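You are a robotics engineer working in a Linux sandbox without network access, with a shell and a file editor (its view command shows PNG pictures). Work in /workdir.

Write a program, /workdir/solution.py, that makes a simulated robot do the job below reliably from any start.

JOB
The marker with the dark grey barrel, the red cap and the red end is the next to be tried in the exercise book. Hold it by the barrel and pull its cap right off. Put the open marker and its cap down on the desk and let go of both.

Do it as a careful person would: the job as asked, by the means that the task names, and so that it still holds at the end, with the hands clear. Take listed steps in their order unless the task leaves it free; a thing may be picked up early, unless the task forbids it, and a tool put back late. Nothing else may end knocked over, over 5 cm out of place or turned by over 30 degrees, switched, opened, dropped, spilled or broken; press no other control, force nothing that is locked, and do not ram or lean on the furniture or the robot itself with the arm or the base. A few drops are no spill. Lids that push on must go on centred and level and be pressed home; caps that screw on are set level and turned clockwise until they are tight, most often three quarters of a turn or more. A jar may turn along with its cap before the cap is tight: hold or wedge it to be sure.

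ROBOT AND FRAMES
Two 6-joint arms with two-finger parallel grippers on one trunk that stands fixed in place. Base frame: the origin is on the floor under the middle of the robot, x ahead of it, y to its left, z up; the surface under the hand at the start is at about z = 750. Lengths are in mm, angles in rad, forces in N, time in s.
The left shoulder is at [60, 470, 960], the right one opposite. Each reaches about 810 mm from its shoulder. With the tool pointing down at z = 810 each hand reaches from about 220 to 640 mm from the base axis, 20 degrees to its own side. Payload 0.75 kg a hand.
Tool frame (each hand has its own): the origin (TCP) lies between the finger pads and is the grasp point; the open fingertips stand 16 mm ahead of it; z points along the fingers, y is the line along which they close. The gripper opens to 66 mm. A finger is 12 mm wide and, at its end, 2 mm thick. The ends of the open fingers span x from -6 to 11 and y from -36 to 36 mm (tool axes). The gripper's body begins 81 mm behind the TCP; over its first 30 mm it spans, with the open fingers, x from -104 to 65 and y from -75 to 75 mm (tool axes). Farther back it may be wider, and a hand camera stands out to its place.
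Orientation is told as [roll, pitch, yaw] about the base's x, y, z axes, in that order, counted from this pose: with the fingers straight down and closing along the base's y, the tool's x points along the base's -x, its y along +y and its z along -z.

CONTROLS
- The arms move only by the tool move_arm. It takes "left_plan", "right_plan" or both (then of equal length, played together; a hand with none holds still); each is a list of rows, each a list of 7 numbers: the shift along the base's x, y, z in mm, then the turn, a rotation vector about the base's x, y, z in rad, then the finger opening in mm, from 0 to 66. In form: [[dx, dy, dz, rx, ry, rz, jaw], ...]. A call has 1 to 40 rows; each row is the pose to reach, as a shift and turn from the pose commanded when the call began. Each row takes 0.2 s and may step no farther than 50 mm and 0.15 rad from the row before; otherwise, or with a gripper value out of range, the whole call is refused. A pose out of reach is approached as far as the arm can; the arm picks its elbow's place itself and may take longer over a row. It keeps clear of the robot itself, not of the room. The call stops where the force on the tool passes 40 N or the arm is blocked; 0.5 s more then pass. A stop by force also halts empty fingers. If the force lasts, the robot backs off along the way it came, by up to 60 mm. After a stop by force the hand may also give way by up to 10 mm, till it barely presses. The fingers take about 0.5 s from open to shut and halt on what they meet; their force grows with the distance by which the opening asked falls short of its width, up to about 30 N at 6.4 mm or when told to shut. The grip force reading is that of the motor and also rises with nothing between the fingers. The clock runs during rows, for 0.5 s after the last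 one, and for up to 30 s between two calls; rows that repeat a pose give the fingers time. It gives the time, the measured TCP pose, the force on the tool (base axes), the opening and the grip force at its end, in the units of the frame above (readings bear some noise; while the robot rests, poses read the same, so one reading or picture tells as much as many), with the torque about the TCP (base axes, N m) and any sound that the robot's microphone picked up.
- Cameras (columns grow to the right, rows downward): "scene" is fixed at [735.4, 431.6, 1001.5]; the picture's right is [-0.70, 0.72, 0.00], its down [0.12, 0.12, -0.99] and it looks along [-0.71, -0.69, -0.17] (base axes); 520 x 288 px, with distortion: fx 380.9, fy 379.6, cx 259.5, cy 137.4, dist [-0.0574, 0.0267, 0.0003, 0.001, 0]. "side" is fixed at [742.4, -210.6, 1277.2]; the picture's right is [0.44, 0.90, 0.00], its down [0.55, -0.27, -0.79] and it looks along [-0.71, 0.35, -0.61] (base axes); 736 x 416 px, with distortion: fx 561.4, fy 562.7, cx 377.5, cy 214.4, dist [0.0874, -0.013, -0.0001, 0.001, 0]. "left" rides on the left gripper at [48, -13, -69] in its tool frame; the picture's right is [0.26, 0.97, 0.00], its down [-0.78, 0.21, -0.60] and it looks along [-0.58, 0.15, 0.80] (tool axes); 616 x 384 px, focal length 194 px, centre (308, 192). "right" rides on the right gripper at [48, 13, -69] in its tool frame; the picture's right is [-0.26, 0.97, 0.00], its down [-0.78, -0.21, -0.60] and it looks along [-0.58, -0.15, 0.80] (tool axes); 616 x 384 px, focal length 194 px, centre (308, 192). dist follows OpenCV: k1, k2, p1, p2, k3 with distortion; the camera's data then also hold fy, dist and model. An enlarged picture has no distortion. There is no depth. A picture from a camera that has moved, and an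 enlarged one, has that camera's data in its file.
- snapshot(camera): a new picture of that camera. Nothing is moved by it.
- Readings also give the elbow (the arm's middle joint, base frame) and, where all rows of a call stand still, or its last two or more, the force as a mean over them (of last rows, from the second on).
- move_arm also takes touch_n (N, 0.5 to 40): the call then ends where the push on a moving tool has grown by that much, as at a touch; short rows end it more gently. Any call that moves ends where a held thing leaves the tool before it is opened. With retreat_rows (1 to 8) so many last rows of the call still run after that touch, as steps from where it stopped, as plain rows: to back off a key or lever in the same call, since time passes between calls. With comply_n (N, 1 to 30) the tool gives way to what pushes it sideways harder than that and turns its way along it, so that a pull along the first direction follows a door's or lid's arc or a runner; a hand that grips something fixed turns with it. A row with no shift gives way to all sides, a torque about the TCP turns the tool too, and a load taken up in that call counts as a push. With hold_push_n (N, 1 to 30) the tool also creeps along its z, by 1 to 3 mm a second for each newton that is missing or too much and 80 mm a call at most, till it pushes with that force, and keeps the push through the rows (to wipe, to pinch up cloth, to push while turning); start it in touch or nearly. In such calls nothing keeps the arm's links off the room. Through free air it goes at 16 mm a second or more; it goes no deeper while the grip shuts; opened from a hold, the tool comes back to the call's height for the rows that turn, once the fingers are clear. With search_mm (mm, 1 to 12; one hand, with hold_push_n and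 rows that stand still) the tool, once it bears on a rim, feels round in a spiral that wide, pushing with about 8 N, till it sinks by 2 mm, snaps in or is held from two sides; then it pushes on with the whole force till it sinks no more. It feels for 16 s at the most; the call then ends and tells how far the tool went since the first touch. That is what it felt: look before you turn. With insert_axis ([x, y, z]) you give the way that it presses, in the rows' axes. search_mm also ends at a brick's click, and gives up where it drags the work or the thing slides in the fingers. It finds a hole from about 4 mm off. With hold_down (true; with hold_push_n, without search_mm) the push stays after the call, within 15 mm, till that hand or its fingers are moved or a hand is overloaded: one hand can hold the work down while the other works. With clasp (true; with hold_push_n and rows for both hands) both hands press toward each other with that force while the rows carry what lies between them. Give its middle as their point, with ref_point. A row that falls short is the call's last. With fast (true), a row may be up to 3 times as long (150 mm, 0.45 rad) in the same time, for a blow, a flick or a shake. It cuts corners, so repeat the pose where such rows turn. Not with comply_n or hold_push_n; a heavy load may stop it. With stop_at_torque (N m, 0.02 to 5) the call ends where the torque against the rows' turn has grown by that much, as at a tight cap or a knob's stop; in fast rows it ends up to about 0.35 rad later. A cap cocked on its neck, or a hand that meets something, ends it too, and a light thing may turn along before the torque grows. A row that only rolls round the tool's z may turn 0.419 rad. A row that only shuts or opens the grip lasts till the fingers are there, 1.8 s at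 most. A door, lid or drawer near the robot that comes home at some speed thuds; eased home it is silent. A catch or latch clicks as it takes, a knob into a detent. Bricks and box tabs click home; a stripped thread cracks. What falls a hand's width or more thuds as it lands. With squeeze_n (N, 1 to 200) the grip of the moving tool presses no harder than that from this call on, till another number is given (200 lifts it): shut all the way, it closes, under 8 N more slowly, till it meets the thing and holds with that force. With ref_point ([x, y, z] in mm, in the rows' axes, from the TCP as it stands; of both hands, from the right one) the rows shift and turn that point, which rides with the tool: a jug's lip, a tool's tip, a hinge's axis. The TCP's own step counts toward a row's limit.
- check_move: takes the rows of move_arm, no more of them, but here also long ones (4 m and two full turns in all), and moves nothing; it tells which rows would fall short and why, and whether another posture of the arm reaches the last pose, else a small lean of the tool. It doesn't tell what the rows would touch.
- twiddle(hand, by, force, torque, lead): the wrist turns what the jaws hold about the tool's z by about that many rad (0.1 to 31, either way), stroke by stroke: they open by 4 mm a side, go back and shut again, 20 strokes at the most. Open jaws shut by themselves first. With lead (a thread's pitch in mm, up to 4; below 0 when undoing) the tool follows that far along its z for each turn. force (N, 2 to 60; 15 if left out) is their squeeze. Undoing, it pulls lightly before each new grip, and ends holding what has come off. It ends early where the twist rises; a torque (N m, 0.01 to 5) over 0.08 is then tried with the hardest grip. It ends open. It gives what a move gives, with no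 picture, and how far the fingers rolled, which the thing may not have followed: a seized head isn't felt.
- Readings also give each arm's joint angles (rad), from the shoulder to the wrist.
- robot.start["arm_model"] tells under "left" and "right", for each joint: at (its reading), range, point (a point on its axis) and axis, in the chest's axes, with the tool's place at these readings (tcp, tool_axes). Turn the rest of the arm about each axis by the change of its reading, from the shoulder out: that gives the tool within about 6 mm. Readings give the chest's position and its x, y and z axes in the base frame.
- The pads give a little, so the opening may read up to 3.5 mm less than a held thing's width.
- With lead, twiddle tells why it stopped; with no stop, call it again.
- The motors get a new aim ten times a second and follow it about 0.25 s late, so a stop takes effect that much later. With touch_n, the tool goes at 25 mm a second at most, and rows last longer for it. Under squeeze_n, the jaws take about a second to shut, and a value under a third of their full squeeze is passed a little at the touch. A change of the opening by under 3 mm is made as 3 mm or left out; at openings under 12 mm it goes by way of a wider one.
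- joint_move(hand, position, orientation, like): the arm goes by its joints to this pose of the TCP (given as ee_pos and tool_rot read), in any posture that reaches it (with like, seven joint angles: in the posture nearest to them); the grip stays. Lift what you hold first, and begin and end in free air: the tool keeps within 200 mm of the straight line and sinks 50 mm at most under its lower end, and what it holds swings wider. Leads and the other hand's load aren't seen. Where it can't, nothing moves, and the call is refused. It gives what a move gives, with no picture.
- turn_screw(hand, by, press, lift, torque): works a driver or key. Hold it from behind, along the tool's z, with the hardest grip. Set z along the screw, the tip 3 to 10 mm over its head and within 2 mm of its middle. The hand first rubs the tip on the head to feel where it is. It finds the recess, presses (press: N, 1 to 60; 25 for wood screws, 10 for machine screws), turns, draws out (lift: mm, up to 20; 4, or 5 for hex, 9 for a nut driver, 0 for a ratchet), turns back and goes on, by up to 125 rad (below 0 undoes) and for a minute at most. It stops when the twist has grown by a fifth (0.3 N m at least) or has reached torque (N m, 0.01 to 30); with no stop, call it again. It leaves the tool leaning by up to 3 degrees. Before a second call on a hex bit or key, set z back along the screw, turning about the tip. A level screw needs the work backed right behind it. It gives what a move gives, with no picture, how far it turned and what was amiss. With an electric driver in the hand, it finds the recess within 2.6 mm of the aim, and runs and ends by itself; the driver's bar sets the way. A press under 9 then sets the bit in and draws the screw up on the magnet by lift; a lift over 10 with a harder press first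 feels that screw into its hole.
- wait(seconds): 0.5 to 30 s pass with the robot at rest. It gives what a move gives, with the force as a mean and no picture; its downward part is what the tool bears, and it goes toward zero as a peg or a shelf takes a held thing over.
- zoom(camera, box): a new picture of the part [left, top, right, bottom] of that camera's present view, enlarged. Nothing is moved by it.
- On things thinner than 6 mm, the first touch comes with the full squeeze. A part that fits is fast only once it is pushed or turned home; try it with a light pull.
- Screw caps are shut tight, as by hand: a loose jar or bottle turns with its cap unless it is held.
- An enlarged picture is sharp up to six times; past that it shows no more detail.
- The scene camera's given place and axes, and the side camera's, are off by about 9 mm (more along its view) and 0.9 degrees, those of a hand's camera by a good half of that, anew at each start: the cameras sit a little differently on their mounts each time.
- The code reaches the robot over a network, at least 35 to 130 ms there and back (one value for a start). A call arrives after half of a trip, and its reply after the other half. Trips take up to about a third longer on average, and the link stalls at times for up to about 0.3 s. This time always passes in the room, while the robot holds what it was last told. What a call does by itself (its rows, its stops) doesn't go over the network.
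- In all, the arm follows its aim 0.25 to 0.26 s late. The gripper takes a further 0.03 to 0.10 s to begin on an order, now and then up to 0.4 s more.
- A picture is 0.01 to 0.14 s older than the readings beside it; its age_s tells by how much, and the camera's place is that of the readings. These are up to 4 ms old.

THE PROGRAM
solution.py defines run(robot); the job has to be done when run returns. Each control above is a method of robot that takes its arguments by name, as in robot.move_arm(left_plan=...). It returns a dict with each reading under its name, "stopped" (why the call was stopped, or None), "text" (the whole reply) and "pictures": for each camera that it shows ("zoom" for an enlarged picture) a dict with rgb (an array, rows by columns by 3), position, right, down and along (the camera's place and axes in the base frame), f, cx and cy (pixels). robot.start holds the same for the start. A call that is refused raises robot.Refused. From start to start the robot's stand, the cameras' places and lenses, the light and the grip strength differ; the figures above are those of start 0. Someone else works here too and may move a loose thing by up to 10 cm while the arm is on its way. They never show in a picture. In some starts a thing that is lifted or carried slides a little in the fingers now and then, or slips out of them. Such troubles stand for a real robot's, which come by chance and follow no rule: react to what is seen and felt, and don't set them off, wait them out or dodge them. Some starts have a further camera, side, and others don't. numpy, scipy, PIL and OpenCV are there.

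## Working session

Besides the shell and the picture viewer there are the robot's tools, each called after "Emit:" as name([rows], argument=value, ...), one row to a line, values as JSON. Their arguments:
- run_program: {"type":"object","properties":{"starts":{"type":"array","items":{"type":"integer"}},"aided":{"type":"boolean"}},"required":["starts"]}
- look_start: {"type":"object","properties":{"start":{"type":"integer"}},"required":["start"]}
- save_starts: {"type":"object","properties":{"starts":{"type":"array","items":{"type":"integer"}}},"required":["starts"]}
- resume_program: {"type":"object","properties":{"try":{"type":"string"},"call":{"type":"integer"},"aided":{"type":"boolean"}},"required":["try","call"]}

Start 0 reads:
time: 0.0
left_ee_pos: [320.0, 151.9, 1017.3]
left_tool_rot: [0.01, 0.007, -0.002]
left_wrist_force: [0.7, 0.3, -0.2]
left_torque: [-0.03, -0.03, 0.0]
left_width: 66.1
left_grip_force: 0.0
left_joint angles: [0.887, 0.188, 0.0, 1.471, 0.0, 1.496, 0.883]
left_elbow: [133.1, 381.0, 1243.9]
right_ee_pos: [326.6, -136.3, 990.0]
right_tool_rot: [-0.009, 0.004, 0.0]
right_wrist_force: [-0.2, 0.8, -0.3]
right_torque: [-0.02, 0.02, 0.01]
right_width: 66.1
right_grip_force: 0.1
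right_joint angles: [0.897, 0.253, 0.0, 1.471, -0.002, 1.428, 0.897]
right_elbow: [142.8, -365.9, 1236.0]
chest position: [-0.1, -0.0, 959.9]
chest axes: [[1.0, -0.0002, 0.0], [0.0002, 1.0, 0.0], [0.0, 0.0, 1.0]]
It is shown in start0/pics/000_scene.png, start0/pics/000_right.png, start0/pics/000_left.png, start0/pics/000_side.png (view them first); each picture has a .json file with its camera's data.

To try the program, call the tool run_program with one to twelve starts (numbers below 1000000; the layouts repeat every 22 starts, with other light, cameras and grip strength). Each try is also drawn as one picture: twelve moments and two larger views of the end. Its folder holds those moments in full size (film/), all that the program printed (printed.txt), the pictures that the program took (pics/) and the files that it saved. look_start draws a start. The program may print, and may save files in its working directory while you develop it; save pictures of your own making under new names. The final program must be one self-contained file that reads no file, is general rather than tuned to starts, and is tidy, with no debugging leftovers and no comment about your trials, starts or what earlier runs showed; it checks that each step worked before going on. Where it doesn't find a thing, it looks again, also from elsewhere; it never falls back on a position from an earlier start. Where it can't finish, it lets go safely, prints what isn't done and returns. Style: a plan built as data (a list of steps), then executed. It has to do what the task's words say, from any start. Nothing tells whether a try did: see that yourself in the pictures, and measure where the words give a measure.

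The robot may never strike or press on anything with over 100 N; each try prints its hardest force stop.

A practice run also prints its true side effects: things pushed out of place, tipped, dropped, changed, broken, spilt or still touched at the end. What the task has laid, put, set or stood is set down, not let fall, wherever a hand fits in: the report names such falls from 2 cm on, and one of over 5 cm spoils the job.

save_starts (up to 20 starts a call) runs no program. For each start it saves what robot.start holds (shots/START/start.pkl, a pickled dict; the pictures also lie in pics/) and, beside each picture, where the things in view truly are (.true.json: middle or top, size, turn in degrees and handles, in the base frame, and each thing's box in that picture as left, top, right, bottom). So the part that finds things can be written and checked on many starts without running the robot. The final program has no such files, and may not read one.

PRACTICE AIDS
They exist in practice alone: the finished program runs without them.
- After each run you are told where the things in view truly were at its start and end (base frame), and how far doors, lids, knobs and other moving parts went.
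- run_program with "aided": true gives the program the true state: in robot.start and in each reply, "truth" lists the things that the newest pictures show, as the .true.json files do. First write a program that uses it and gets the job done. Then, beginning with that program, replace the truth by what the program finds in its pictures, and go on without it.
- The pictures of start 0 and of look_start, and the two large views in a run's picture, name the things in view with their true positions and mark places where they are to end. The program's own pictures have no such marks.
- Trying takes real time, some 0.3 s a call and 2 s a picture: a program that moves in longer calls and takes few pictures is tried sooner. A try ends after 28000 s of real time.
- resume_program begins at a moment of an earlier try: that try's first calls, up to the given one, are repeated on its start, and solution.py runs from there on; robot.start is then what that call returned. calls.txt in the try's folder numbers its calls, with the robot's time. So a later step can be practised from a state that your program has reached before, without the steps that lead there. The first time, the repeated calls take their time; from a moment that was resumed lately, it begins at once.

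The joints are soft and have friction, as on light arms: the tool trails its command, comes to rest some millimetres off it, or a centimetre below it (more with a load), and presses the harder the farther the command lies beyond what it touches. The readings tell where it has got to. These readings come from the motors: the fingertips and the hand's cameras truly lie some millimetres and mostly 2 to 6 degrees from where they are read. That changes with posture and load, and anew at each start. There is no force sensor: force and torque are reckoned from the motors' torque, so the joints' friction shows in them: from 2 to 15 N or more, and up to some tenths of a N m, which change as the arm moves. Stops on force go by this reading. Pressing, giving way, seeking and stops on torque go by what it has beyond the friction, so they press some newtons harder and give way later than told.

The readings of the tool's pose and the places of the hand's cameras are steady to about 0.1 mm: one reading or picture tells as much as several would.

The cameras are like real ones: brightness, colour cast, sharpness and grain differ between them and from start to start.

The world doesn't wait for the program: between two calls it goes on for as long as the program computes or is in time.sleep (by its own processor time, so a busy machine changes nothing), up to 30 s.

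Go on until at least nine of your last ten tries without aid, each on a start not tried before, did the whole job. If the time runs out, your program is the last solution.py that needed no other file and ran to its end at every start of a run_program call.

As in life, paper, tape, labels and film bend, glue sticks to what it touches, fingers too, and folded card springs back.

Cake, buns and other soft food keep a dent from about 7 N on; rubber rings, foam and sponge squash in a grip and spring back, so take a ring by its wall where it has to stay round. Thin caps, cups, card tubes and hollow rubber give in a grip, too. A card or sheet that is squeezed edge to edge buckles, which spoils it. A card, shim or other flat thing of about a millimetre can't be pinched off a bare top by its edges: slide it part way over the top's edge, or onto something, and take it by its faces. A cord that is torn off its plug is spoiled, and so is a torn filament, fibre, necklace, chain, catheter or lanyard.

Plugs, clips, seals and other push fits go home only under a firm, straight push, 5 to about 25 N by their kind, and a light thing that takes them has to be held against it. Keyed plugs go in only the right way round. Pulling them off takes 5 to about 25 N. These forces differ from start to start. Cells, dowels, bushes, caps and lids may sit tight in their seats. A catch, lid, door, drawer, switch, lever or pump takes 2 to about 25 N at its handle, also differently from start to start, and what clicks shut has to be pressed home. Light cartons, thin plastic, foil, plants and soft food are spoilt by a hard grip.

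```bash
cd /workdir; ls -laR . | head -60; cat start0/pics/*.json; nproc; free -g; python3 -V; pip list 2>/dev/null
```

```text
.:
total 16
drwxr-xr-x  4 agent agent 4096 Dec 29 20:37 .
drwxr-xr-x 22 root  root  4096 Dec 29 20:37 ..
drwxr-xr-x  2 agent agent 4096 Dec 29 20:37 pics
drwxr-xr-x  3 agent agent 4096 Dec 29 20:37 start0

./pics:
total 8
drwxr-xr-x 2 agent agent 4096 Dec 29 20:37 .
drwxr-xr-x 4 agent agent 4096 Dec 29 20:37 ..

./start0:
total 12
drwxr-xr-x 3 agent agent 4096 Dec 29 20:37 .
drwxr-xr-x 4 agent agent 4096 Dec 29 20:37 ..
drwxr-xr-x 2 agent agent 4096 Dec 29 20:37 pics

./start0/pics:
total 1248
drwxr-xr-x 2 agent agent   4096 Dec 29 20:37 .
drwxr-xr-x 3 agent agent   4096 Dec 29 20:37 ..
-rw-r--r-- 1 agent agent    196 Jan  1  1970 000_left.json
-rw-r--r-- 1 agent agent 293813 Jan  1  1970 000_left.png
-rw-r--r-- 1 agent agent    199 Jan  1  1970 000_right.json
-rw-r--r-- 1 agent agent 341577 Jan  1  1970 000_right.png
-rw-r--r-- 1 agent agent    273 Jan  1  1970 000_scene.json
-rw-r--r-- 1 agent agent 226986 Jan  1  1970 000_scene.png
-rw-r--r-- 1 agent agent    272 Jan  1  1970 000_side.json
-rw-r--r-- 1 agent agent 381914 Jan  1  1970 000_side.png
{"position": [272.7, 138.7, 1087.2], "right": [-0.2535, 0.9672, 0.0118], "down": [0.7812, 0.1975, 0.5922], "along": [0.5705, 0.1593, -0.8057], "f": 194.3, "cx": 308.0, "cy": 192.0, "age_s": 0.043}{"position": [278.5, -122.0, 1060.0], "right": [0.2563, 0.9666, -0.0106], "down": [0.7783, -0.1999, 0.5952], "along": [0.5731, -0.1608, -0.8035], "f": 194.3, "cx": 308.0, "cy": 192.0, "age_s": 0.023}{"position": [735.4, 431.6, 1001.5], "right": [-0.6963, 0.7177, 0.0], "down": [0.1201, 0.1165, -0.9859], "along": [-0.7076, -0.6865, -0.1673], "f": 380.9, "cx": 259.5, "cy": 137.4, "fy": 379.6, "dist": [-0.0574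, 0.0267, 0.0003, 0.001, 0], "model": "radial", "age_s": 0.076}{"position": [742.4, -210.6, 1277.2], "right": [0.4401, 0.898, 0.0], "down": [0.5514, -0.2702, -0.7892], "along": [-0.7087, 0.3473, -0.6141], "f": 561.4, "cx": 377.5, "cy": 214.4, "fy": 562.7, "dist": [0.0874, -0.013, -0.0001, 0.001, 0], "model": "radial", "age_s": 0.032}2
               total        used        free      shared  buff/cache   available
Mem:               3           0           3           0           0           3
Swap:              0           0           0
Python 3.13.15
```

View /workdir/start0/pics/000_scene.png

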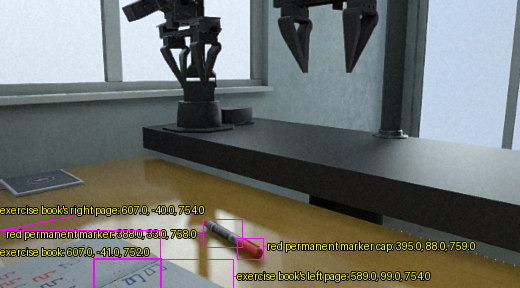

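View /workdir/start0/pics/000_side.png

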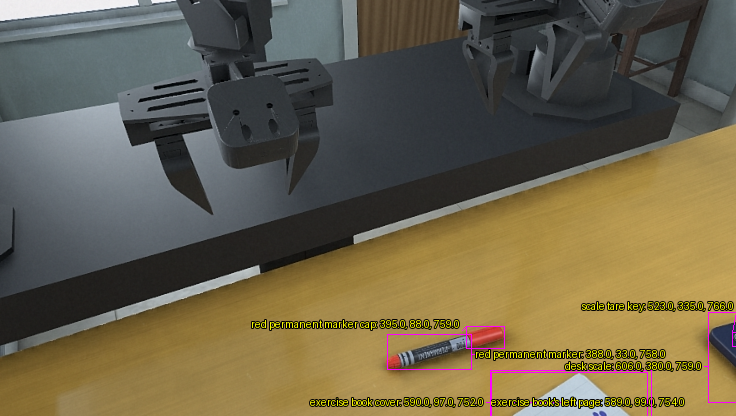

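View /workdir/start0/pics/000_left.png

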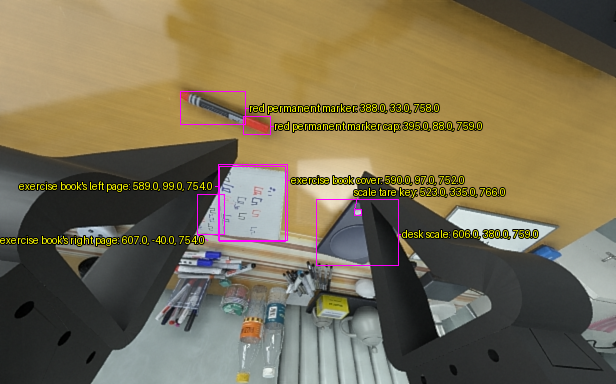

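View /workdir/start0/pics/000_right.png

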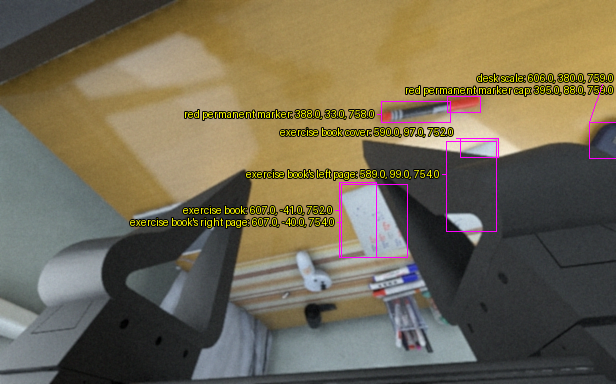

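Emit:
save_starts(starts=[0,1,2,3,4,5,6,7,8,9,10,11,12,13,14,15,16,17,18,19])

```text
shots/0: start.pkl, pics/000_scene.true.json, pics/000_right.true.json, pics/000_left.true.json, pics/000_side.true.json
shots/1: start.pkl, pics/000_scene.true.json, pics/000_right.true.json, pics/000_left.true.json, pics/000_side.true.json
shots/2: start.pkl, pics/000_scene.true.json, pics/000_right.true.json, pics/000_left.true.json, pics/000_side.true.json
shots/3: start.pkl, pics/000_scene.true.json, pics/000_right.true.json, pics/000_left.true.json, pics/000_side.true.json
shots/4: start.pkl, pics/000_scene.true.json, pics/000_right.true.json, pics/000_left.true.json, pics/000_side.true.json
shots/5: start.pkl, pics/000_scene.true.json, pics/000_right.true.json, pics/000_left.true.json, pics/000_side.true.json
shots/6: start.pkl, pics/000_scene.true.json, pics/000_right.true.json, pics/000_left.true.json, pics/000_side.true.json
shots/7: start.pkl, pics/000_scene.true.json, pics/000_right.true.json, pics/000_left.true.json, pics/000_side.true.json
shots/8: start.pkl, pics/000_scene.true.json, pics/000_right.true.json, pics/000_left.true.json, pics/000_side.true.json
shots/9: start.pkl, pics/000_scene.true.json, pics/000_right.true.json, pics/000_left.true.json, pics/000_side.true.json
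shots/10: start.pkl, pics/000_scene.true.json, pics/000_right.true.json, pics/000_left.true.json, pics/000_side.true.json
shots/11: start.pkl, pics/000_scene.true.json, pics/000_right.true.json, pics/000_left.true.json, pics/000_side.true.json
shots/12: start.pkl, pics/000_scene.true.json, pics/000_right.true.json, pics/000_left.true.json, pics/000_side.true.json
shots/13: start.pkl, pics/000_scene.true.json, pics/000_right.true.json, pics/000_left.true.json, pics/000_side.true.json
shots/14: start.pkl, pics/000_scene.true.json, pics/000_right.true.json, pics/000_left.true.json, pics/000_side.true.json
shots/15: start.pkl, pics/000_scene.true.json, pics/000_right.true.json, pics/000_left.true.json, pics/000_side.true.json
shots/16: start.pkl, pics/000_scene.true.json, pics/000_right.true.json, pics/000_left.true.json, pics/000_side.true.json
shots/17: start.pkl, pics/000_scene.true.json, pics/000_right.true.json, pics/000_left.true.json, pics/000_side.true.json
shots/18: start.pkl, pics/000_scene.true.json, pics/000_right.true.json, pics/000_left.true.json, pics/000_side.true.json
shots/19: start.pkl, pics/000_scene.true.json, pics/000_right.true.json, pics/000_left.true.json, pics/000_side.true.json
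```

Emit:
save_starts(starts=[20,21,22,23,24,25,26,27,28,29,30,31,32,33,34,35,36,37,38,39])

```text
shots/20: start.pkl, pics/000_scene.true.json, pics/000_right.true.json, pics/000_left.true.json, pics/000_side.true.json
shots/21: start.pkl, pics/000_scene.true.json, pics/000_right.true.json, pics/000_left.true.json, pics/000_side.true.json
shots/22: start.pkl, pics/000_scene.true.json, pics/000_right.true.json, pics/000_left.true.json, pics/000_side.true.json
shots/23: start.pkl, pics/000_scene.true.json, pics/000_right.true.json, pics/000_left.true.json, pics/000_side.true.json
shots/24: start.pkl, pics/000_scene.true.json, pics/000_right.true.json, pics/000_left.true.json, pics/000_side.true.json
shots/25: start.pkl, pics/000_scene.true.json, pics/000_right.true.json, pics/000_left.true.json, pics/000_side.true.json
shots/26: start.pkl, pics/000_scene.true.json, pics/000_right.true.json, pics/000_left.true.json, pics/000_side.true.json
shots/27: start.pkl, pics/000_scene.true.json, pics/000_right.true.json, pics/000_left.true.json, pics/000_side.true.json
shots/28: start.pkl, pics/000_scene.true.json, pics/000_right.true.json, pics/000_left.true.json, pics/000_side.true.json
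shots/29: start.pkl, pics/000_scene.true.json, pics/000_right.true.json, pics/000_left.true.json, pics/000_side.true.json
shots/30: start.pkl, pics/000_scene.true.json, pics/000_right.true.json, pics/000_left.true.json, pics/000_side.true.json
shots/31: start.pkl, pics/000_scene.true.json, pics/000_right.true.json, pics/000_left.true.json, pics/000_side.true.json
shots/32: start.pkl, pics/000_scene.true.json, pics/000_right.true.json, pics/000_left.true.json, pics/000_side.true.json
shots/33: start.pkl, pics/000_scene.true.json, pics/000_right.true.json, pics/000_left.true.json, pics/000_side.true.json
shots/34: start.pkl, pics/000_scene.true.json, pics/000_right.true.json, pics/000_left.true.json, pics/000_side.true.json
shots/35: start.pkl, pics/000_scene.true.json, pics/000_right.true.json, pics/000_left.true.json, pics/000_side.true.json
shots/36: start.pkl, pics/000_scene.true.json, pics/000_right.true.json, pics/000_left.true.json, pics/000_side.true.json
shots/37: start.pkl, pics/000_scene.true.json, pics/000_right.true.json, pics/000_left.true.json, pics/000_side.true.json
shots/38: start.pkl, pics/000_scene.true.json, pics/000_right.true.json, pics/000_left.true.json, pics/000_side.true.json
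shots/39: start.pkl, pics/000_scene.true.json, pics/000_right.true.json, pics/000_left.true.json, pics/000_side.true.json
```

```bash
cd /workdir; ls -R shots/0 shots/1 | head -50; cat shots/0/pics/000_left.true.json; python3 -c "
import pickle,numpy as np
s=pickle.load(open('shots/0/start.pkl','rb'))
for k,v in s.items():
    if k=='pictures':
        for c,p in v.items(): print(c,{a:(b if a!='rgb' else b.shape) for a,b in p.items()})
    else: print(k,':',v)
import scipy,cv2,PIL;print(scipy.__version__,cv2.__version__,np.__version__)
try:
  import matplotlib; print('mpl')
except Exception as e: print(e)
"
```

```text
shots/0:
pics
start.pkl

shots/0/pics:
000_left.json
000_left.png
000_left.true.json
000_right.json
000_right.png
000_right.true.json
000_scene.json
000_scene.png
000_scene.true.json
000_side.json
000_side.png
000_side.true.json

shots/1:
pics
start.pkl

shots/1/pics:
000_left.json
000_left.png
000_left.true.json
000_right.json
000_right.png
000_right.true.json
000_scene.json
000_scene.png
000_scene.true.json
000_side.json
000_side.png
000_side.true.json
{"time_s": 0.0, "things": [{"name": "red permanent marker", "centre": [388.0, 33.0, 758.0], "size": [15.0, 15.0, 127.0], "yaw": -90.0, "tilt": 90, "foot_top_z": [750.0, 765.0], "box": [180, 91, 245, 124]}, {"name": "red permanent marker cap", "centre": [395.0, 88.0, 759.0], "size": [17.0, 15.0, 42.0], "yaw": -89.0, "tilt": 90, "foot_top_z": [750.0, 767.0], "box": [243, 116, 270, 134]}, {"name": "scale tare key", "centre": [523.0, 335.0, 766.0], "handles": [[523.0, 335.0, 768.0]], "moves": "slides", "axis": [0.0, 0.0, -1.0], "now": -0.0, "shut_open": [0.0, 2.0], "box": [354, 209, 361, 215]}, {"name": "exercise book's left page", "centre": [589.0, 99.0, 754.0], "corners": [[702.0, 44.0, 752.0], [685.0, 180.0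, 756.0], [477.0, 154.0, 753.0], [494.0, 17.0, 752.0]], "top_z": 756.0, "own_corners": [[477.0, 154.0, 753.0], [494.0, 17.0, 752.0], [702.0, 44.0, 752.0], [685.0, 180.0, 756.0]], "lies_open": 1.0, "box": [219, 166, 285, 241]}, {"name": "exercise book's right page", "centre": [607.0, -40.0, 754.0], "corners": [[720.0, -95.0, 753.0], [702.0, 42.0, 752.0], [494.0, 15.0, 752.0], [511.0, -121.0, 754.0]], "top_z": 755.0, "own_corners": [[494.0, 15.0, 752.0], [511.0, -121.0, 754.0], [720.0, -95.0, 753.0], [702.0, 42.0, 752.0]], "lies_open": 1.0, "box": [197, 194, 224, 234]}, {"name": "exercise book cover", "centre": [590.0, 97.0, 752.0], "handles": [[581.0, 163.0, 751.0]], "moves": "turns", "axis": [0.99, 0.13, 0.0], "pivot": [494.0, 16.0, 755.0], "now": 0.0, "shut_open": [180.0, 0.0], "box": [218, 164, 287, 240]}, {"name": "exercise book", "centre": [607.0, -41.0, 752.0], "size": [142.0, 214.0, 4.0], "yaw": -83.0, "tilt": 0, "foot_top_z": [750.0, 754.0]}, {"name": "desk scale", "centre": [606.0, 380.0, 759.0], "size": [156.0, 196.0, 19.0], "yaw": -98.0, "tilt": 0, "foot_top_z": [750.0, 769.0], "box": [316, 199, 398, 265]}]}stopped : None
text : time: 0.0
left_ee_pos: [320.0, 151.9, 1017.3]
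left_tool_rot: [0.01, 0.007, -0.002]
left_wrist_force: [0.7, 0.3, -0.2]
left_torque: [-0.03, -0.03, 0.0]
left_width: 66.1
left_grip_force: 0.0
left_joint angles: [0.887, 0.188, 0.0, 1.471, 0.0, 1.496, 0.883]
left_elbow: [133.1, 381.0, 1243.9]
right_ee_pos: [326.6, -136.3, 990.0]
right_tool_rot: [-0.009, 0.004, 0.0]
right_wrist_force: [-0.2, 0.8, -0.3]
right_torque: [-0.02, 0.02, 0.01]
right_width: 66.1
right_grip_force: 0.1
right_joint angles: [0.897, 0.253, 0.0, 1.471, -0.002, 1.428, 0.897]
right_elbow: [142.8, -365.9, 1236.0]
chest position: [-0.1, -0.0, 959.9]
chest axes: [[1.0, -0.0002, 0.0], [0.0002, 1.0, 0.0], [0.0, 0.0, 1.0]]
time : 0.0
left_ee_pos : [320.0, 151.9, 1017.3]
left_tool_rot : [0.01, 0.007, -0.002]
left_wrist_force : [0.7, 0.3, -0.2]
left_torque : [-0.03, -0.03, 0.0]
left_width : 66.1
left_grip_force : 0.0
left_joint angles : [0.887, 0.188, 0.0, 1.471, 0.0, 1.496, 0.883]
left_elbow : [133.1, 381.0, 1243.9]
right_ee_pos : [326.6, -136.3, 990.0]
right_tool_rot : [-0.009, 0.004, 0.0]
right_wrist_force : [-0.2, 0.8, -0.3]
right_torque : [-0.02, 0.02, 0.01]
right_width : 66.1
right_grip_force : 0.1
right_joint angles : [0.897, 0.253, 0.0, 1.471, -0.002, 1.428, 0.897]
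right_elbow : [142.8, -365.9, 1236.0]
chest position : [-0.1, -0.0, 959.9]
chest axes : [[1.0, -0.0002, 0.0], [0.0002, 1.0, 0.0], [0.0, 0.0, 1.0]]
scene {'position': array([ 735.4,  431.6, 1001.5]), 'right': array([-0.6963,  0.7177,  0.    ]), 'down': array([ 0.1201,  0.1165, -0.9859]), 'along': array([-0.7076, -0.6865, -0.1673]), 'f': 380.9, 'cx': 259.5, 'cy': 137.4, 'fy': 379.6, 'dist': array([-0.0574,  0.0267,  0.0003,  0.001 ,  0.    ]), 'model': 'radial', 'age_s': 0.076, 'rgb': (288, 520, 3)}
right {'position': array([ 278.5, -122. , 1060. ]), 'right': array([ 0.2563,  0.9666, -0.0106]), 'down': array([ 0.7783, -0.1999,  0.5952]), 'along': array([ 0.5731, -0.1608, -0.8035]), 'f': 194.3, 'cx': 308.0, 'cy': 192.0, 'age_s': 0.023, 'rgb': (384, 616, 3)}
left {'position': array([ 272.7,  138.7, 1087.2]), 'right': array([-0.2535,  0.9672,  0.0118]), 'down': array([0.7812, 0.1975, 0.5922]), 'along': array([ 0.5705,  0.1593, -0.8057]), 'f': 194.3, 'cx': 308.0, 'cy': 192.0, 'age_s': 0.043, 'rgb': (384, 616, 3)}
side {'position': array([ 742.4, -210.6, 1277.2]), 'right': array([0.4401, 0.898 , 0.    ]), 'down': array([ 0.5514, -0.2702, -0.7892]), 'along': array([-0.7087,  0.3473, -0.6141]), 'f': 561.4, 'cx': 377.5, 'cy': 214.4, 'fy': 562.7, 'dist': array([ 0.0874, -0.013 , -0.0001,  0.001 ,  0.    ]), 'model': 'radial', 'age_s': 0.032, 'rgb': (416, 736, 3)}
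arm_model : {'left': {'at': [0.88575, 0.18867, 0.0, 1.47061, -0.00017, 1.4961, 0.88331], 'range': [[-3.05433, 3.05433], [-1.81514, 1.22173], [0.0, 0.0], [0.03491, 3.10669], [-3.05433, 3.05433], [-1.8326, 2.19911], [-3.05433, 3.05433]], 'point': [[60.0, 470.0, -48.1], [60.0, 470.0, 0.0], [60.0, 470.0, 0.0], [132.6, 381.1, 283.5], [258.6, 226.9, 265.8], [321.7, 149.7, 257.0], [320.8, 150.8, 152.3]], 'axis': [[0.0, 0.0, -1.0], [0.7744, 0.6327, 0.0], [0.0, 0.0, 0.0], [0.7744, 0.6327, 0.0], [-0.6302, 0.7714, 0.0883], [0.7744, 0.6327, 0.0001], [0.0086, -0.0107, 0.9999]], 'slides': [False, False, False, False, False, False, False], 'tcp': [320.0, 151.9, 57.3], 'tool_axes': [[-1.0, 0.0017, 0.0078], [0.0018, 0.9999, 0.0107], [-0.0078, 0.0107, -0.9999]]}, 'right': {'at': [0.89745, 0.2529, 0.0, 1.47096, -0.00192, 1.4282, 0.89658], 'range': [[-3.05433, 3.05433], [-1.81514, 1.22173], [0.0, 0.0], [0.03491, 3.10669], [-3.05433, 3.05433], [-1.8326, 2.19911], [-3.05433, 3.05433]], 'point': [[60.0, -470.0, -48.0], [60.0, -470.0, 0.0], [60.0, -470.0, 0.0], [142.8, -366.3, 275.6], [266.0, -211.8, 245.1], [327.7, -134.5, 229.9], [327.2, -135.5, 125.1]], 'axis': [[0.0, 0.0, 1.0], [-0.7817, 0.6236, 0.0], [0.0, 0.0, 0.0], [-0.7817, 0.6236, 0.0], [0.6164, 0.7726, -0.1523], [-0.7819, 0.6234, -0.0019], [-0.0049, -0.0092, -0.9999]], 'slides': [False, False, False, False, False, False, False], 'tcp': [326.8, -136.3, 30.1], 'tool_axes': [[-1.0, -0.0003, 0.0041], [-0.0003, 1.0, -0.0092], [-0.0041, -0.0092, -0.9999]]}}
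1.16.1 4.12.0 2.3.5
No module named 'matplotlib'
```

```bash
cd /workdir; python3 -c "
import json,glob,pickle
for i in range(40):
    d={}
    for f in glob.glob(f'shots/{i}/pics/*.true.json'):
        j=json.load(open(f))
        for t in (j if isinstance(j,list) else j.get('things',j)):
            d[t['name']]=t
    s=pickle.load(open(f'shots/{i}/start.pkl','rb'))
    print(i,list(s['pictures']),s['left_ee_pos'],s['right_ee_pos'])
    if i<23:
      for n,t in d.items():
        if 'page' in n or 'cover' in n: continue
        print('    ',n,{k:v for k,v in t.items() if k not in('name','box')})
" | cut -c1-200 | head -150
```

```text
0 ['scene', 'right', 'left', 'side'] [320.0, 151.9, 1017.3] [326.6, -136.3, 990.0]
     red permanent marker {'centre': [388.0, 33.0, 758.0], 'size': [15.0, 15.0, 127.0], 'yaw': -90.0, 'tilt': 90, 'foot_top_z': [750.0, 765.0]}
     red permanent marker cap {'centre': [395.0, 88.0, 759.0], 'size': [17.0, 15.0, 42.0], 'yaw': -89.0, 'tilt': 90, 'foot_top_z': [750.0, 767.0]}
     scale tare key {'centre': [523.0, 335.0, 766.0], 'handles': [[523.0, 335.0, 768.0]], 'moves': 'slides', 'axis': [0.0, 0.0, -1.0], 'now': -0.0, 'shut_open': [0.0, 2.0]}
     exercise book {'centre': [607.0, -41.0, 752.0], 'size': [142.0, 214.0, 4.0], 'yaw': -83.0, 'tilt': 0, 'foot_top_z': [750.0, 754.0]}
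     desk scale {'centre': [606.0, 380.0, 759.0], 'size': [156.0, 196.0, 19.0], 'yaw': -98.0, 'tilt': 0, 'foot_top_z': [750.0, 769.0]}
1 ['scene', 'right', 'left', 'side'] [330.8, 127.0, 1004.0] [371.2, -192.1, 1022.3]
     red permanent marker {'centre': [338.0, -17.0, 758.0], 'size': [15.0, 15.0, 127.0], 'yaw': -90.0, 'tilt': 90, 'foot_top_z': [750.0, 765.0]}
     red permanent marker cap {'centre': [345.0, 38.0, 759.0], 'size': [17.0, 15.0, 42.0], 'yaw': -89.0, 'tilt': 90, 'foot_top_z': [750.0, 767.0]}
     scale tare key {'centre': [473.0, 285.0, 766.0], 'handles': [[473.0, 285.0, 768.0]], 'moves': 'slides', 'axis': [0.0, 0.0, -1.0], 'now': -0.0, 'shut_open': [0.0, 2.0]}
     exercise book {'centre': [557.0, -91.0, 752.0], 'size': [142.0, 214.0, 4.0], 'yaw': -83.0, 'tilt': 0, 'foot_top_z': [750.0, 754.0]}
     desk scale {'centre': [556.0, 330.0, 759.0], 'size': [156.0, 196.0, 19.0], 'yaw': -98.0, 'tilt': 0, 'foot_top_z': [750.0, 769.0]}
     scale power key {'centre': [488.0, 396.0, 766.0], 'handles': [[488.0, 396.0, 768.0]], 'moves': 'slides', 'axis': [0.0, 0.0, -1.0], 'now': -0.0, 'shut_open': [0.0, 2.0]}
     game controller {'centre': [662.0, -287.0, 768.0], 'size': [74.0, 141.0, 36.0], 'yaw': -90.0, 'tilt': 1, 'foot_top_z': [749.0, 787.0]}
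     charging pad {'centre': [450.0, -535.0, 754.0], 'size': [150.0, 140.0, 9.0], 'yaw': -90.0, 'tilt': 0, 'foot_top_z': [750.0, 759.0]}
2 ['scene', 'right', 'left', 'side'] [361.1, 211.5, 1042.4] [392.5, -143.2, 949.6]
     red permanent marker {'centre': [338.0, 33.0, 758.0], 'size': [15.0, 15.0, 127.0], 'yaw': -90.0, 'tilt': 90, 'foot_top_z': [750.0, 765.0]}
     exercise book {'centre': [557.0, -41.0, 752.0], 'size': [142.0, 214.0, 4.0], 'yaw': -83.0, 'tilt': 0, 'foot_top_z': [750.0, 754.0]}
     red permanent marker cap {'centre': [345.0, 88.0, 759.0], 'size': [17.0, 15.0, 42.0], 'yaw': -89.0, 'tilt': 90, 'foot_top_z': [750.0, 767.0]}
     scale tare key {'centre': [473.0, 335.0, 766.0], 'handles': [[473.0, 335.0, 768.0]], 'moves': 'slides', 'axis': [0.0, 0.0, -1.0], 'now': -0.0, 'shut_open': [0.0, 2.0]}
     game controller {'centre': [662.0, -237.0, 768.0], 'size': [74.0, 141.0, 36.0], 'yaw': -90.0, 'tilt': 1, 'foot_top_z': [749.0, 787.0]}
     thumb stick {'centre': [706.0, -224.0, 793.0], 'moves': 'turns', 'axis': [0.0, -1.0, 0.0], 'pivot': [707.0, -224.0, 780.0], 'now': 0.0, 'shut_open': [0.0, 20.0]}
     desk scale {'centre': [556.0, 380.0, 759.0], 'size': [156.0, 196.0, 19.0], 'yaw': -98.0, 'tilt': 0, 'foot_top_z': [750.0, 769.0]}
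     scale power key {'centre': [488.0, 446.0, 766.0], 'handles': [[488.0, 446.0, 768.0]], 'moves': 'slides', 'axis': [0.0, 0.0, -1.0], 'now': -0.0, 'shut_open': [0.0, 2.0]}
     charging pad {'centre': [450.0, -485.0, 754.0], 'size': [150.0, 140.0, 9.0], 'yaw': -90.0, 'tilt': 0, 'foot_top_z': [750.0, 759.0]}
     blue big-tank marker {'centre': [748.0, -32.0, 759.0], 'size': [18.0, 18.0, 120.0], 'yaw': -76.0, 'tilt': 90, 'foot_top_z': [750.0, 769.0]}
     blue big-tank marker cap {'centre': [738.0, 20.0, 760.0], 'size': [20.0, 19.0, 39.0], 'yaw': -76.0, 'tilt': 90, 'foot_top_z': [750.0, 770.0]}
     navy felt pen {'centre': [762.0, -9.0, 755.0], 'size': [10.0, 10.0, 129.0], 'yaw': -169.0, 'tilt': 90, 'foot_top_z': [750.0, 760.0]}
     blue refillable marker cap {'centre': [766.0, 1.0, 770.0], 'size': [20.0, 19.0, 39.0], 'yaw': -130.0, 'tilt': 85, 'foot_top_z': [757.0, 783.0]}
3 ['scene', 'right', 'left', 'side'] [380.7, 173.2, 975.7] [280.0, -73.7, 964.8]
     red permanent marker {'centre': [388.0, 33.0, 758.0], 'size': [15.0, 15.0, 127.0], 'yaw': -90.0, 'tilt': 90, 'foot_top_z': [750.0, 765.0]}
     red permanent marker cap {'centre': [395.0, 88.0, 759.0], 'size': [17.0, 15.0, 42.0], 'yaw': -89.0, 'tilt': 90, 'foot_top_z': [750.0, 767.0]}
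     scale tare key {'centre': [523.0, 335.0, 766.0], 'handles': [[523.0, 335.0, 768.0]], 'moves': 'slides', 'axis': [0.0, 0.0, -1.0], 'now': -0.0, 'shut_open': [0.0, 2.0]}
     desk scale {'centre': [606.0, 380.0, 759.0], 'size': [156.0, 196.0, 19.0], 'yaw': -98.0, 'tilt': 0, 'foot_top_z': [750.0, 769.0]}
     scale power key {'centre': [538.0, 446.0, 766.0], 'handles': [[538.0, 446.0, 768.0]], 'moves': 'slides', 'axis': [0.0, 0.0, -1.0], 'now': -0.0, 'shut_open': [0.0, 2.0]}
     exercise book {'centre': [607.0, -41.0, 752.0], 'size': [142.0, 214.0, 4.0], 'yaw': -83.0, 'tilt': 0, 'foot_top_z': [750.0, 754.0]}
4 ['scene', 'right', 'left', 'side'] [407.4, 92.0, 934.3] [402.8, -201.7, 985.0]
     red permanent marker {'centre': [338.0, -17.0, 758.0], 'size': [15.0, 15.0, 127.0], 'yaw': -90.0, 'tilt': 90, 'foot_top_z': [750.0, 765.0]}
     red permanent marker cap {'centre': [345.0, 38.0, 759.0], 'size': [17.0, 15.0, 42.0], 'yaw': -89.0, 'tilt': 90, 'foot_top_z': [750.0, 767.0]}
     scale tare key {'centre': [473.0, 285.0, 766.0], 'handles': [[473.0, 285.0, 768.0]], 'moves': 'slides', 'axis': [0.0, 0.0, -1.0], 'now': -0.0, 'shut_open': [0.0, 2.0]}
     exercise book {'centre': [557.0, -91.0, 752.0], 'size': [142.0, 214.0, 4.0], 'yaw': -83.0, 'tilt': 0, 'foot_top_z': [750.0, 754.0]}
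     desk scale {'centre': [556.0, 330.0, 759.0], 'size': [156.0, 196.0, 19.0], 'yaw': -98.0, 'tilt': 0, 'foot_top_z': [750.0, 769.0]}
     controller back button {'centre': [678.0, -287.0, 786.0], 'handles': [[678.0, -287.0, 788.0]], 'moves': 'slides', 'axis': [0.01, 0.0, -1.0], 'now': -0.0, 'shut_open': [0.0, 2.0]}
     scale power key {'centre': [488.0, 396.0, 766.0], 'handles': [[488.0, 396.0, 768.0]], 'moves': 'slides', 'axis': [0.0, 0.0, -1.0], 'now': -0.0, 'shut_open': [0.0, 2.0]}
     controller pairing button {'centre': [690.0, -271.0, 786.0], 'handles': [[690.0, -271.0, 788.0]], 'moves': 'slides', 'axis': [0.01, 0.0, -1.0], 'now': -0.0, 'shut_open': [0.0, 2.0]}
     game controller {'centre': [662.0, -287.0, 768.0], 'size': [74.0, 141.0, 36.0], 'yaw': -90.0, 'tilt': 1, 'foot_top_z': [749.0, 787.0]}
     thumb stick {'centre': [706.0, -274.0, 793.0], 'moves': 'turns', 'axis': [0.0, -1.0, 0.0], 'pivot': [707.0, -274.0, 780.0], 'now': 0.0, 'shut_open': [0.0, 20.0]}
     black gel pen cap {'centre': [723.0, 243.0, 756.0], 'size': [12.0, 10.0, 34.0], 'yaw': -61.0, 'tilt': 93, 'foot_top_z': [748.0, 764.0]}
     blue big-tank marker cap {'centre': [738.0, -30.0, 760.0], 'size': [20.0, 19.0, 39.0], 'yaw': -76.0, 'tilt': 90, 'foot_top_z': [750.0, 770.0]}
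     navy felt pen cap {'centre': [753.0, -3.0, 755.0], 'size': [10.0, 10.0, 30.0], 'yaw': -166.0, 'tilt': 90, 'foot_top_z': [750.0, 760.0]}
5 ['scene', 'right', 'left', 'side'] [457.9, 275.0, 947.2] [332.0, -123.4, 992.6]
     red permanent marker {'centre': [338.0, 33.0, 758.0], 'size': [15.0, 15.0, 127.0], 'yaw': -90.0, 'tilt': 90, 'foot_top_z': [750.0, 765.0]}
     scale tare key {'centre': [473.0, 335.0, 766.0], 'handles': [[473.0, 335.0, 768.0]], 'moves': 'slides', 'axis': [0.0, 0.0, -1.0], 'now': -0.0, 'shut_open': [0.0, 2.0]}
     desk scale {'centre': [556.0, 380.0, 759.0], 'size': [156.0, 196.0, 19.0], 'yaw': -98.0, 'tilt': 0, 'foot_top_z': [750.0, 769.0]}
     scale power key {'centre': [488.0, 446.0, 766.0], 'handles': [[488.0, 446.0, 768.0]], 'moves': 'slides', 'axis': [0.0, 0.0, -1.0], 'now': -0.0, 'shut_open': [0.0, 2.0]}
     red permanent marker cap {'centre': [345.0, 88.0, 759.0], 'size': [17.0, 15.0, 42.0], 'yaw': -89.0, 'tilt': 90, 'foot_top_z': [750.0, 767.0]}
     black gel pen cap {'centre': [783.0, 261.0, 756.0], 'size': [12.0, 10.0, 34.0], 'yaw': 34.0, 'tilt': 90, 'foot_top_z': [750.0, 762.0]}
     clear gel pen cap {'centre': [733.0, 311.0, 756.0], 'size': [12.0, 10.0, 34.0], 'yaw': 101.0, 'tilt': 90, 'foot_top_z': [750.0, 762.0]}
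     exercise book {'centre': [557.0, -41.0, 752.0], 'size': [142.0, 214.0, 4.0], 'yaw': -83.0, 'tilt': 0, 'foot_top_z': [750.0, 754.0]}
     clear gel pen {'centre': [773.0, 363.0, 755.0], 'size': [9.0, 9.0, 136.0], 'yaw': -161.0, 'tilt': 90, 'foot_top_z': [750.0, 760.0]}
     black gel pen {'centre': [775.0, 379.0, 755.0], 'size': [9.0, 9.0, 136.0], 'yaw': -161.0, 'tilt': 90, 'foot_top_z': [750.0, 760.0]}
     worn flip chart marker {'centre': [804.0, 278.0, 771.0], 'size': [15.0, 15.0, 128.0], 'yaw': -82.0, 'tilt': 96, 'foot_top_z': [753.0, 788.0]}
6 ['scene', 'right', 'left', 'side'] [325.0, 140.6, 998.1] [342.2, -89.2, 976.7]
     red permanent marker {'centre': [388.0, 33.0, 758.0], 'size': [15.0, 15.0, 127.0], 'yaw': -90.0, 'tilt': 90, 'foot_top_z': [750.0, 765.0]}
     red permanent marker cap {'centre': [395.0, 88.0, 759.0], 'size': [17.0, 15.0, 42.0], 'yaw': -89.0, 'tilt': 90, 'foot_top_z': [750.0, 767.0]}
     exercise book {'centre': [607.0, -41.0, 752.0], 'size': [142.0, 214.0, 4.0], 'yaw': -83.0, 'tilt': 0, 'foot_top_z': [750.0, 754.0]}
     scale tare key {'centre': [523.0, 335.0, 766.0], 'handles': [[523.0, 335.0, 768.0]], 'moves': 'slides', 'axis': [0.0, 0.0, -1.0], 'now': -0.0, 'shut_open': [0.0, 2.0]}
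     desk scale {'centre': [606.0, 380.0, 759.0], 'size': [156.0, 196.0, 19.0], 'yaw': -98.0, 'tilt': 0, 'foot_top_z': [750.0, 769.0]}
7 ['scene', 'right', 'left', 'side'] [342.5, 86.8, 1003.5] [383.5, -226.2, 978.6]
     red permanent marker {'centre': [338.0, -17.0, 758.0], 'size': [15.0, 15.0, 127.0], 'yaw': -90.0, 'tilt': 90, 'foot_top_z': [750.0, 765.0]}
     red permanent marker cap {'centre': [345.0, 38.0, 759.0], 'size': [17.0, 15.0, 42.0], 'yaw': -89.0, 'tilt': 90, 'foot_top_z': [750.0, 767.0]}
     exercise book {'centre': [557.0, -91.0, 752.0], 'size': [142.0, 214.0, 4.0], 'yaw': -83.0, 'tilt': 0, 'foot_top_z': [750.0, 754.0]}
     scale tare key {'centre': [473.0, 285.0, 766.0], 'handles': [[473.0, 285.0, 768.0]], 'moves': 'slides', 'axis': [0.0, 0.0, -1.0], 'now': -0.0, 'shut_open': [0.0, 2.0]}
     controller back button {'centre': [678.0, -287.0, 786.0], 'handles': [[678.0, -287.0, 788.0]], 'moves': 'slides', 'axis': [0.01, 0.0, -1.0], 'now': -0.0, 'shut_open': [0.0, 2.0]}
     controller pairing button {'centre': [690.0, -272.0, 786.0], 'handles': [[690.0, -272.0, 788.0]], 'moves': 'slides', 'axis': [0.01, 0.0, -1.0], 'now': -0.0, 'shut_open': [0.0, 2.0]}
     game controller {'centre': [662.0, -287.0, 768.0], 'size': [74.0, 141.0, 36.0], 'yaw': -90.0, 'tilt': 1, 'foot_top_z': [749.0, 787.0]}
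     thumb stick {'centre': [706.0, -274.0, 793.0], 'moves': 'turns', 'axis': [0.0, -1.0, 0.0], 'pivot': [707.0, -274.0, 780.0], 'now': 0.0, 'shut_open': [0.0, 20.0]}
     charging pad {'centre': [450.0, -535.0, 754.0], 'size': [150.0, 140.0, 9.0], 'yaw': -90.0, 'tilt': 0, 'foot_top_z': [750.0, 759.0]}
     desk scale {'centre': [556.0, 330.0, 759.0], 'size': [156.0, 196.0, 19.0], 'yaw': -98.0, 'tilt': 0, 'foot_top_z': [750.0, 769.0]}
     scale power key {'centre': [488.0, 396.0, 766.0], 'handles': [[488.0, 396.0, 768.0]], 'moves': 'slides', 'axis': [0.0, 0.0, -1.0], 'now': -0.0, 'shut_open': [0.0, 2.0]}
     blue big-tank marker {'centre': [748.0, -82.0, 759.0], 'size': [18.0, 18.0, 120.0], 'yaw': -76.0, 'tilt': 90, 'foot_top_z': [750.0, 769.0]}
8 ['scene', 'right', 'left', 'side'] [397.4, 210.0, 982.7] [341.1, -92.6, 915.4]
     red permanent marker {'centre': [338.0, 33.0, 758.0], 'size': [15.0, 15.0, 127.0], 'yaw': -90.0, 'tilt': 90, 'foot_top_z': [750.0, 765.0]}
     red permanent marker cap {'centre': [345.0, 88.0, 759.0], 'size': [17.0, 15.0, 42.0], 'yaw': -89.0, 'tilt': 90, 'foot_top_z': [750.0, 767.0]}
     scale tare key {'centre': [473.0, 335.0, 766.0], 'handles': [[473.0, 335.0, 768.0]], 'moves': 'slides', 'axis': [0.0, 0.0, -1.0], 'now': -0.0, 'shut_open': [0.0, 2.0]}
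     exercise book {'centre': [557.0, -41.0, 752.0], 'size': [142.0, 214.0, 4.0], 'yaw': -83.0, 'tilt': 0, 'foot_top_z': [750.0, 754.0]}
     desk scale {'centre': [556.0, 380.0, 759.0], 'size': [156.0, 196.0, 19.0], 'yaw': -98.0, 'tilt': 0, 'foot_top_z': [750.0, 769.0]}
     scale power key {'centre': [488.0, 446.0, 766.0], 'handles': [[488.0, 446.0, 768.0]], 'moves': 'slides', 'axis': [0.0, 0.0, -1.0], 'now': -0.0, 'shut_open': [0.0, 2.0]}
     game controller {'centre': [662.0, -237.0, 768.0], 'size': [74.0, 141.0, 36.0], 'yaw': -90.0, 'tilt': 1, 'foot_top_z': [749.0, 787.0]}
     black gel pen cap {'centre': [723.0, 292.0, 756.0], 'size': [12.0, 10.0, 34.0], 'yaw': -61.0, 'tilt': 93, 'foot_top_z': [748.0, 764.0]}
     thumb stick {'centre': [706.0, -224.0, 793.0], 'moves': 'turns', 'axis': [0.0, -1.0, 0.0], 'pivot': [707.0, -224.0, 780.0], 'now': 0.0, 'shut_open': [0.0, 20.0]}
     clear gel pen cap {'centre': [733.0, 311.0, 756.0], 'size': [12.0, 10.0, 34.0], 'yaw': 101.0, 'tilt': 90, 'foot_top_z': [750.0, 762.0]}
     charging pad {'centre': [450.0, -485.0, 754.0], 'size': [150.0, 140.0, 9.0], 'yaw': -90.0, 'tilt': 0, 'foot_top_z': [750.0, 759.0]}
     blue big-tank marker cap {'centre': [738.0, 20.0, 760.0], 'size': [20.0, 19.0, 39.0], 'yaw': -76.0, 'tilt': 90, 'foot_top_z': [750.0, 770.0]}
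     blue big-tank marker {'centre': [748.0, -32.0, 759.0], 'size': [18.0, 18.0, 120.0], 'yaw': -76.0, 'tilt': 90, 'foot_top_z': [750.0, 769.0]}
9 ['scene', 'right', 'left', 'side'] [383.8, 225.2, 999.0] [390.6, -149.2, 963.1]
     red permanent marker {'centre': [388.0, 33.0, 758.0], 'size': [15.0, 15.0, 127.0], 'yaw': -90.0, 'tilt': 90, 'foot_top_z': [750.0, 765.0]}
     red permanent marker cap {'centre': [395.0, 88.0, 759.0], 'size': [17.0, 15.0, 42.0], 'yaw': -89.0, 'tilt': 90, 'foot_top_z': [750.0, 767.0]}
     scale tare key {'centre': [523.0, 335.0, 766.0], 'handles': [[523.0, 335.0, 768.0]], 'moves': 'slides', 'axis': [0.0, 0.0, -1.0], 'now': -0.0, 'shut_open': [0.0, 2.0]}
     exercise book {'centre': [607.0, -41.0, 752.0], 'size': [142.0, 214.0, 4.0], 'yaw': -83.0, 'tilt': 0, 'foot_top_z': [750.0, 754.0]}
     scale power key {'centre': [538.0, 446.0, 766.0], 'handles': [[538.0, 446.0, 768.0]], 'moves': 'slides', 'axis': [0.0, 0.0, -1.0], 'now': -0.0, 'shut_open': [0.0, 2.0]}
     desk scale {'centre': [606.0, 380.0, 759.0], 'size': [156.0, 196.0, 19.0], 'yaw': -98.0, 'tilt': 0, 'foot_top_z': [750.0, 769.0]}
     game controller {'centre': [712.0, -237.0, 768.0], 'size': [74.0, 141.0, 36.0], 'yaw': -90.0, 'tilt': 1, 'foot_top_z': [749.0, 787.0]}
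     thumb stick {'centre': [756.0, -224.0, 793.0], 'moves': 'turns', 'axis': [0.0, -1.0, 0.0], 'pivot': [757.0, -224.0, 780.0], 'now': 0.0, 'shut_open': [0.0, 20.0]}
     charging pad {'centre': [500.0, -485.0, 754.0], 'size': [150.0, 140.0, 9.0], 'yaw': -90.0, 'tilt': 0, 'foot_top_z': [750.0, 759.0]}
10 ['scene', 'right', 'left', 'side'] [341.6, 90.9, 976.3] [437.6, -240.3, 956.2]
     red permanent marker {'centre': [338.0, -17.0, 758.0], 'size': [15.0, 15.0, 127.0], 'yaw': -90.0, 'tilt': 90, 'foot_top_z': [750.0, 765.0]}
     red permanent marker cap {'centre': [345.0, 38.0, 759.0], 'size': [17.0, 15.0, 42.0], 'yaw': -89.0, 'tilt': 90, 'foot_top_z': [750.0, 767.0]}
     exercise book {'centre': [557.0, -91.0, 752.0], 'size': [142.0, 214.0, 4.0], 'yaw': -83.0, 'tilt': 0, 'foot_top_z': [750.0, 754.0]}
     game controller {'centre': [662.0, -287.0, 768.0], 'size': [74.0, 141.0, 36.0], 'yaw': -90.0, 'tilt': 1, 'foot_top_z': [749.0, 787.0]}
     thumb stick {'centre': [706.0, -274.0, 793.0], 'moves': 'turns', 'axis': [0.0, -1.0, 0.0], 'pivot': [707.0, -274.0, 780.0], 'now': 0.0, 'shut_open': [0.0, 20.0]}
     charging pad {'centre': [450.0, -535.0, 754.0], 'size': [150.0, 140.0, 9.0], 'yaw': -90.0, 'tilt': 0, 'foot_top_z': [750.0, 759.0]}
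     desk scale {'centre': [556.0, 330.0, 759.0], 'size': [156.0, 196.0, 19.0], 'yaw': -98.0, 'tilt': 0, 'foot_top_z': [750.0, 769.0]}
     blue big-tank marker {'centre': [748.0, -82.0, 759.0], 'size': [18.0, 18.0, 120.0], 'yaw': -76.0, 'tilt': 90, 'foot_top_z': [750.0, 769.0]}
     charging pad lead {'centre': [550.0, -579.0, 752.0], 'corners': [[557.0, -634.0, 752.0], [568.0, -543.0, 752.0], [520.0, -535.0, 754.0], [542.0, -633.0, 752.0]], 'top_z': 754.0}
     blue big-tank marker cap {'centre': [738.0, -30.0, 760.0], 'size': [20.0, 19.0, 39.0], 'yaw': -76.0, 'tilt': 90, 'foot_top_z': [750.0, 770.0]}
     blue refillable marker {'centre': [780.0, -99.0, 765.0], 'size': [18.0, 18.0, 120.0], 'yaw': -130.0, 'tilt': 85, 'foot_top_z': [749.0, 780.0]}
     navy felt pen {'centre': [762.0, -59.0, 755.0], 'size': [10.0, 10.0, 129.0], 'yaw': -169.0, 'tilt': 90, 'foot_top_z': [750.0, 760.0]}
     blue refillable marker cap {'centre': [766.0, -49.0, 770.0], 'size': [20.0, 19.0, 39.0], 'yaw': -130.0, 'tilt': 85, 'foot_top_z': [757.0, 783.0]}
11 ['scene', 'right', 'left', 'side'] [328.5, 132.7, 1017.1] [330.5, -126.7, 1030.8]
     red permanent marker {'centre': [338.0, 33.0, 758.0], 'size': [15.0, 15.0, 127.0], 'yaw': -90.0, 'tilt': 90, 'foot_top_z': [750.0, 765.0]}
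     red permanent marker cap {'centre': [345.0, 88.0, 759.0], 'size': [17.0, 15.0, 42.0], 'yaw': -89.0, 'tilt': 90, 'foot_top_z': [750.0, 767.0]}
     scale tare key {'centre': [473.0, 335.0, 766.0], 'handles': [[473.0, 335.0, 768.0]], 'moves': 'slides', 'axis': [0.0, 0.0, -1.0], 'now': -0.0, 'shut_open': [0.0, 2.0]}
     exercise book {'centre': [557.0, -41.0, 752.0], 'size': [142.0, 214.0, 4.0], 'yaw': -83.0, 'tilt': 0, 'foot_top_z': [750.0, 754.0]}
     desk scale {'centre': [556.0, 380.0, 759.0], 'size': [156.0, 196.0, 19.0], 'yaw': -98.0, 'tilt': 0, 'foot_top_z': [750.0, 769.0]}
     scale power key {'centre': [488.0, 446.0, 766.0], 'handles': [[488.0, 446.0, 768.0]], 'moves': 'slides', 'axis': [0.0, 0.0, -1.0], 'now': -0.0, 'shut_open': [0.0, 2.0]}
12 ['scene', 'right', 'left', 'side'] [341.9, 93.6, 1023.8] [370.3, -194.6, 1000.9]
     red permanent marker {'centre': [338.0, -17.0, 758.0], 'size': [15.0, 15.0, 127.0], 'yaw': -90.0, 'tilt': 90, 'foot_top_z': [750.0, 765.0]}
     red permanent marker cap {'centre': [345.0, 38.0, 759.0], 'size': [17.0, 15.0, 42.0], 'yaw': -89.0, 'tilt': 90, 'foot_top_z': [750.0, 767.0]}
     exercise book {'centre': [557.0, -91.0, 752.0], 'size': [142.0, 214.0, 4.0], 'yaw': -83.0, 'tilt': 0, 'foot_top_z': [750.0, 754.0]}
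     game controller {'centre': [662.0, -287.0, 768.0], 'size': [74.0, 141.0, 36.0], 'yaw': -90.0, 'tilt': 1, 'foot_top_z': [749.0, 787.0]}
     desk scale {'centre': [556.0, 330.0, 759.0], 'size': [156.0, 196.0, 19.0], 'yaw': -98.0, 'tilt': 0, 'foot_top_z': [750.0, 769.0]}
     charging pad {'centre': [450.0, -535.0, 754.0], 'size': [150.0, 140.0, 9.0], 'yaw': -90.0, 'tilt': 0, 'foot_top_z': [750.0, 759.0]}
13 ['scene', 'right', 'left', 'side'] [375.3, 184.6, 993.2] [339.5, -100.8, 1036.0]
     red permanent marker {'centre': [338.0, 33.0, 758.0], 'size': [15.0, 15.0, 127.0], 'yaw': -90.0, 'tilt': 90, 'foot_top_z': [750.0, 765.0]}
     red permanent marker cap {'centre': [345.0, 88.0, 759.0], 'size': [17.0, 15.0, 42.0], 'yaw': -89.0, 'tilt': 90, 'foot_top_z': [750.0, 767.0]}
     scale tare key {'centre': [473.0, 335.0, 766.0], 'handles': [[473.0, 335.0, 768.0]], 'moves': 'slides', 'axis': [0.0, 0.0, -1.0], 'now': -0.0, 'shut_open': [0.0, 2.0]}
     desk scale {'centre': [556.0, 380.0, 759.0], 'size': [156.0, 196.0, 19.0], 'yaw': -98.0, 'tilt': 0, 'foot_top_z': [750.0, 769.0]}
     exercise book {'centre': [557.0, -41.0, 752.0], 'size': [142.0, 214.0, 4.0], 'yaw': -83.0, 'tilt': 0, 'foot_top_z': [750.0, 754.0]}
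     scale power key {'centre': [488.0, 446.0, 766.0], 'handles': [[488.0, 446.0, 768.0]], 'moves': 'slides', 'axis': [0.0, 0.0, -1.0], 'now': -0.0, 'shut_open': [0.0, 2.0]}
     black gel pen cap {'centre': [723.0, 292.0, 756.0], 'size': [12.0, 10.0, 34.0], 'yaw': -61.0, 'tilt': 93, 'foot_top_z': [748.0, 764.0]}
     clear gel pen cap {'centre': [733.0, 311.0, 756.0], 'size': [12.0, 10.0, 34.0], 'yaw': 101.0, 'tilt': 90, 'foot_top_z': [750.0, 762.0]}
     game controller {'centre': [662.0, -237.0, 768.0], 'size': [74.0, 141.0, 36.0], 'yaw': -90.0, 'tilt': 1, 'foot_top_z': [749.0, 787.0]}
14 ['scene', 'right', 'left', 'side'] [397.8, 128.6, 950.7] [325.5, -140.4, 998.3]
     red permanent marker {'centre': [338.0, -17.0, 758.0], 'size': [15.0, 15.0, 127.0], 'yaw': -90.0, 'tilt': 90, 'foot_top_z': [750.0, 765.0]}
     red permanent marker cap {'centre': [345.0, 38.0, 759.0], 'size': [17.0, 15.0, 42.0], 'yaw': -89.0, 'tilt': 90, 'foot_top_z': [750.0, 767.0]}
     scale tare key {'centre': [473.0, 285.0, 766.0], 'handles': [[473.0, 285.0, 768.0]], 'moves': 'slides', 'axis': [0.0, 0.0, -1.0], 'now': -0.0, 'shut_open': [0.0, 2.0]}
     desk scale {'centre': [556.0, 330.0, 759.0], 'size': [156.0, 196.0, 19.0], 'yaw': -98.0, 'tilt': 0, 'foot_top_z': [750.0, 769.0]}
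     scale power key {'centre': [488.0, 396.0, 766.0], 'handles': [[488.0, 396.0, 768.0]], 'moves': 'slides', 'axis': [0.0, 0.0, -1.0], 'now': -0.0, 'shut_open': [0.0, 2.0]}
     exercise book {'centre': [557.0, -91.0, 752.0], 'size': [142.0, 214.0, 4.0], 'yaw': -83.0, 'tilt': 0, 'foot_top_z': [750.0, 754.0]}Exception ignored on flushing sys.stdout:
BrokenPipeError: [Errno 32] Broken pipe
```

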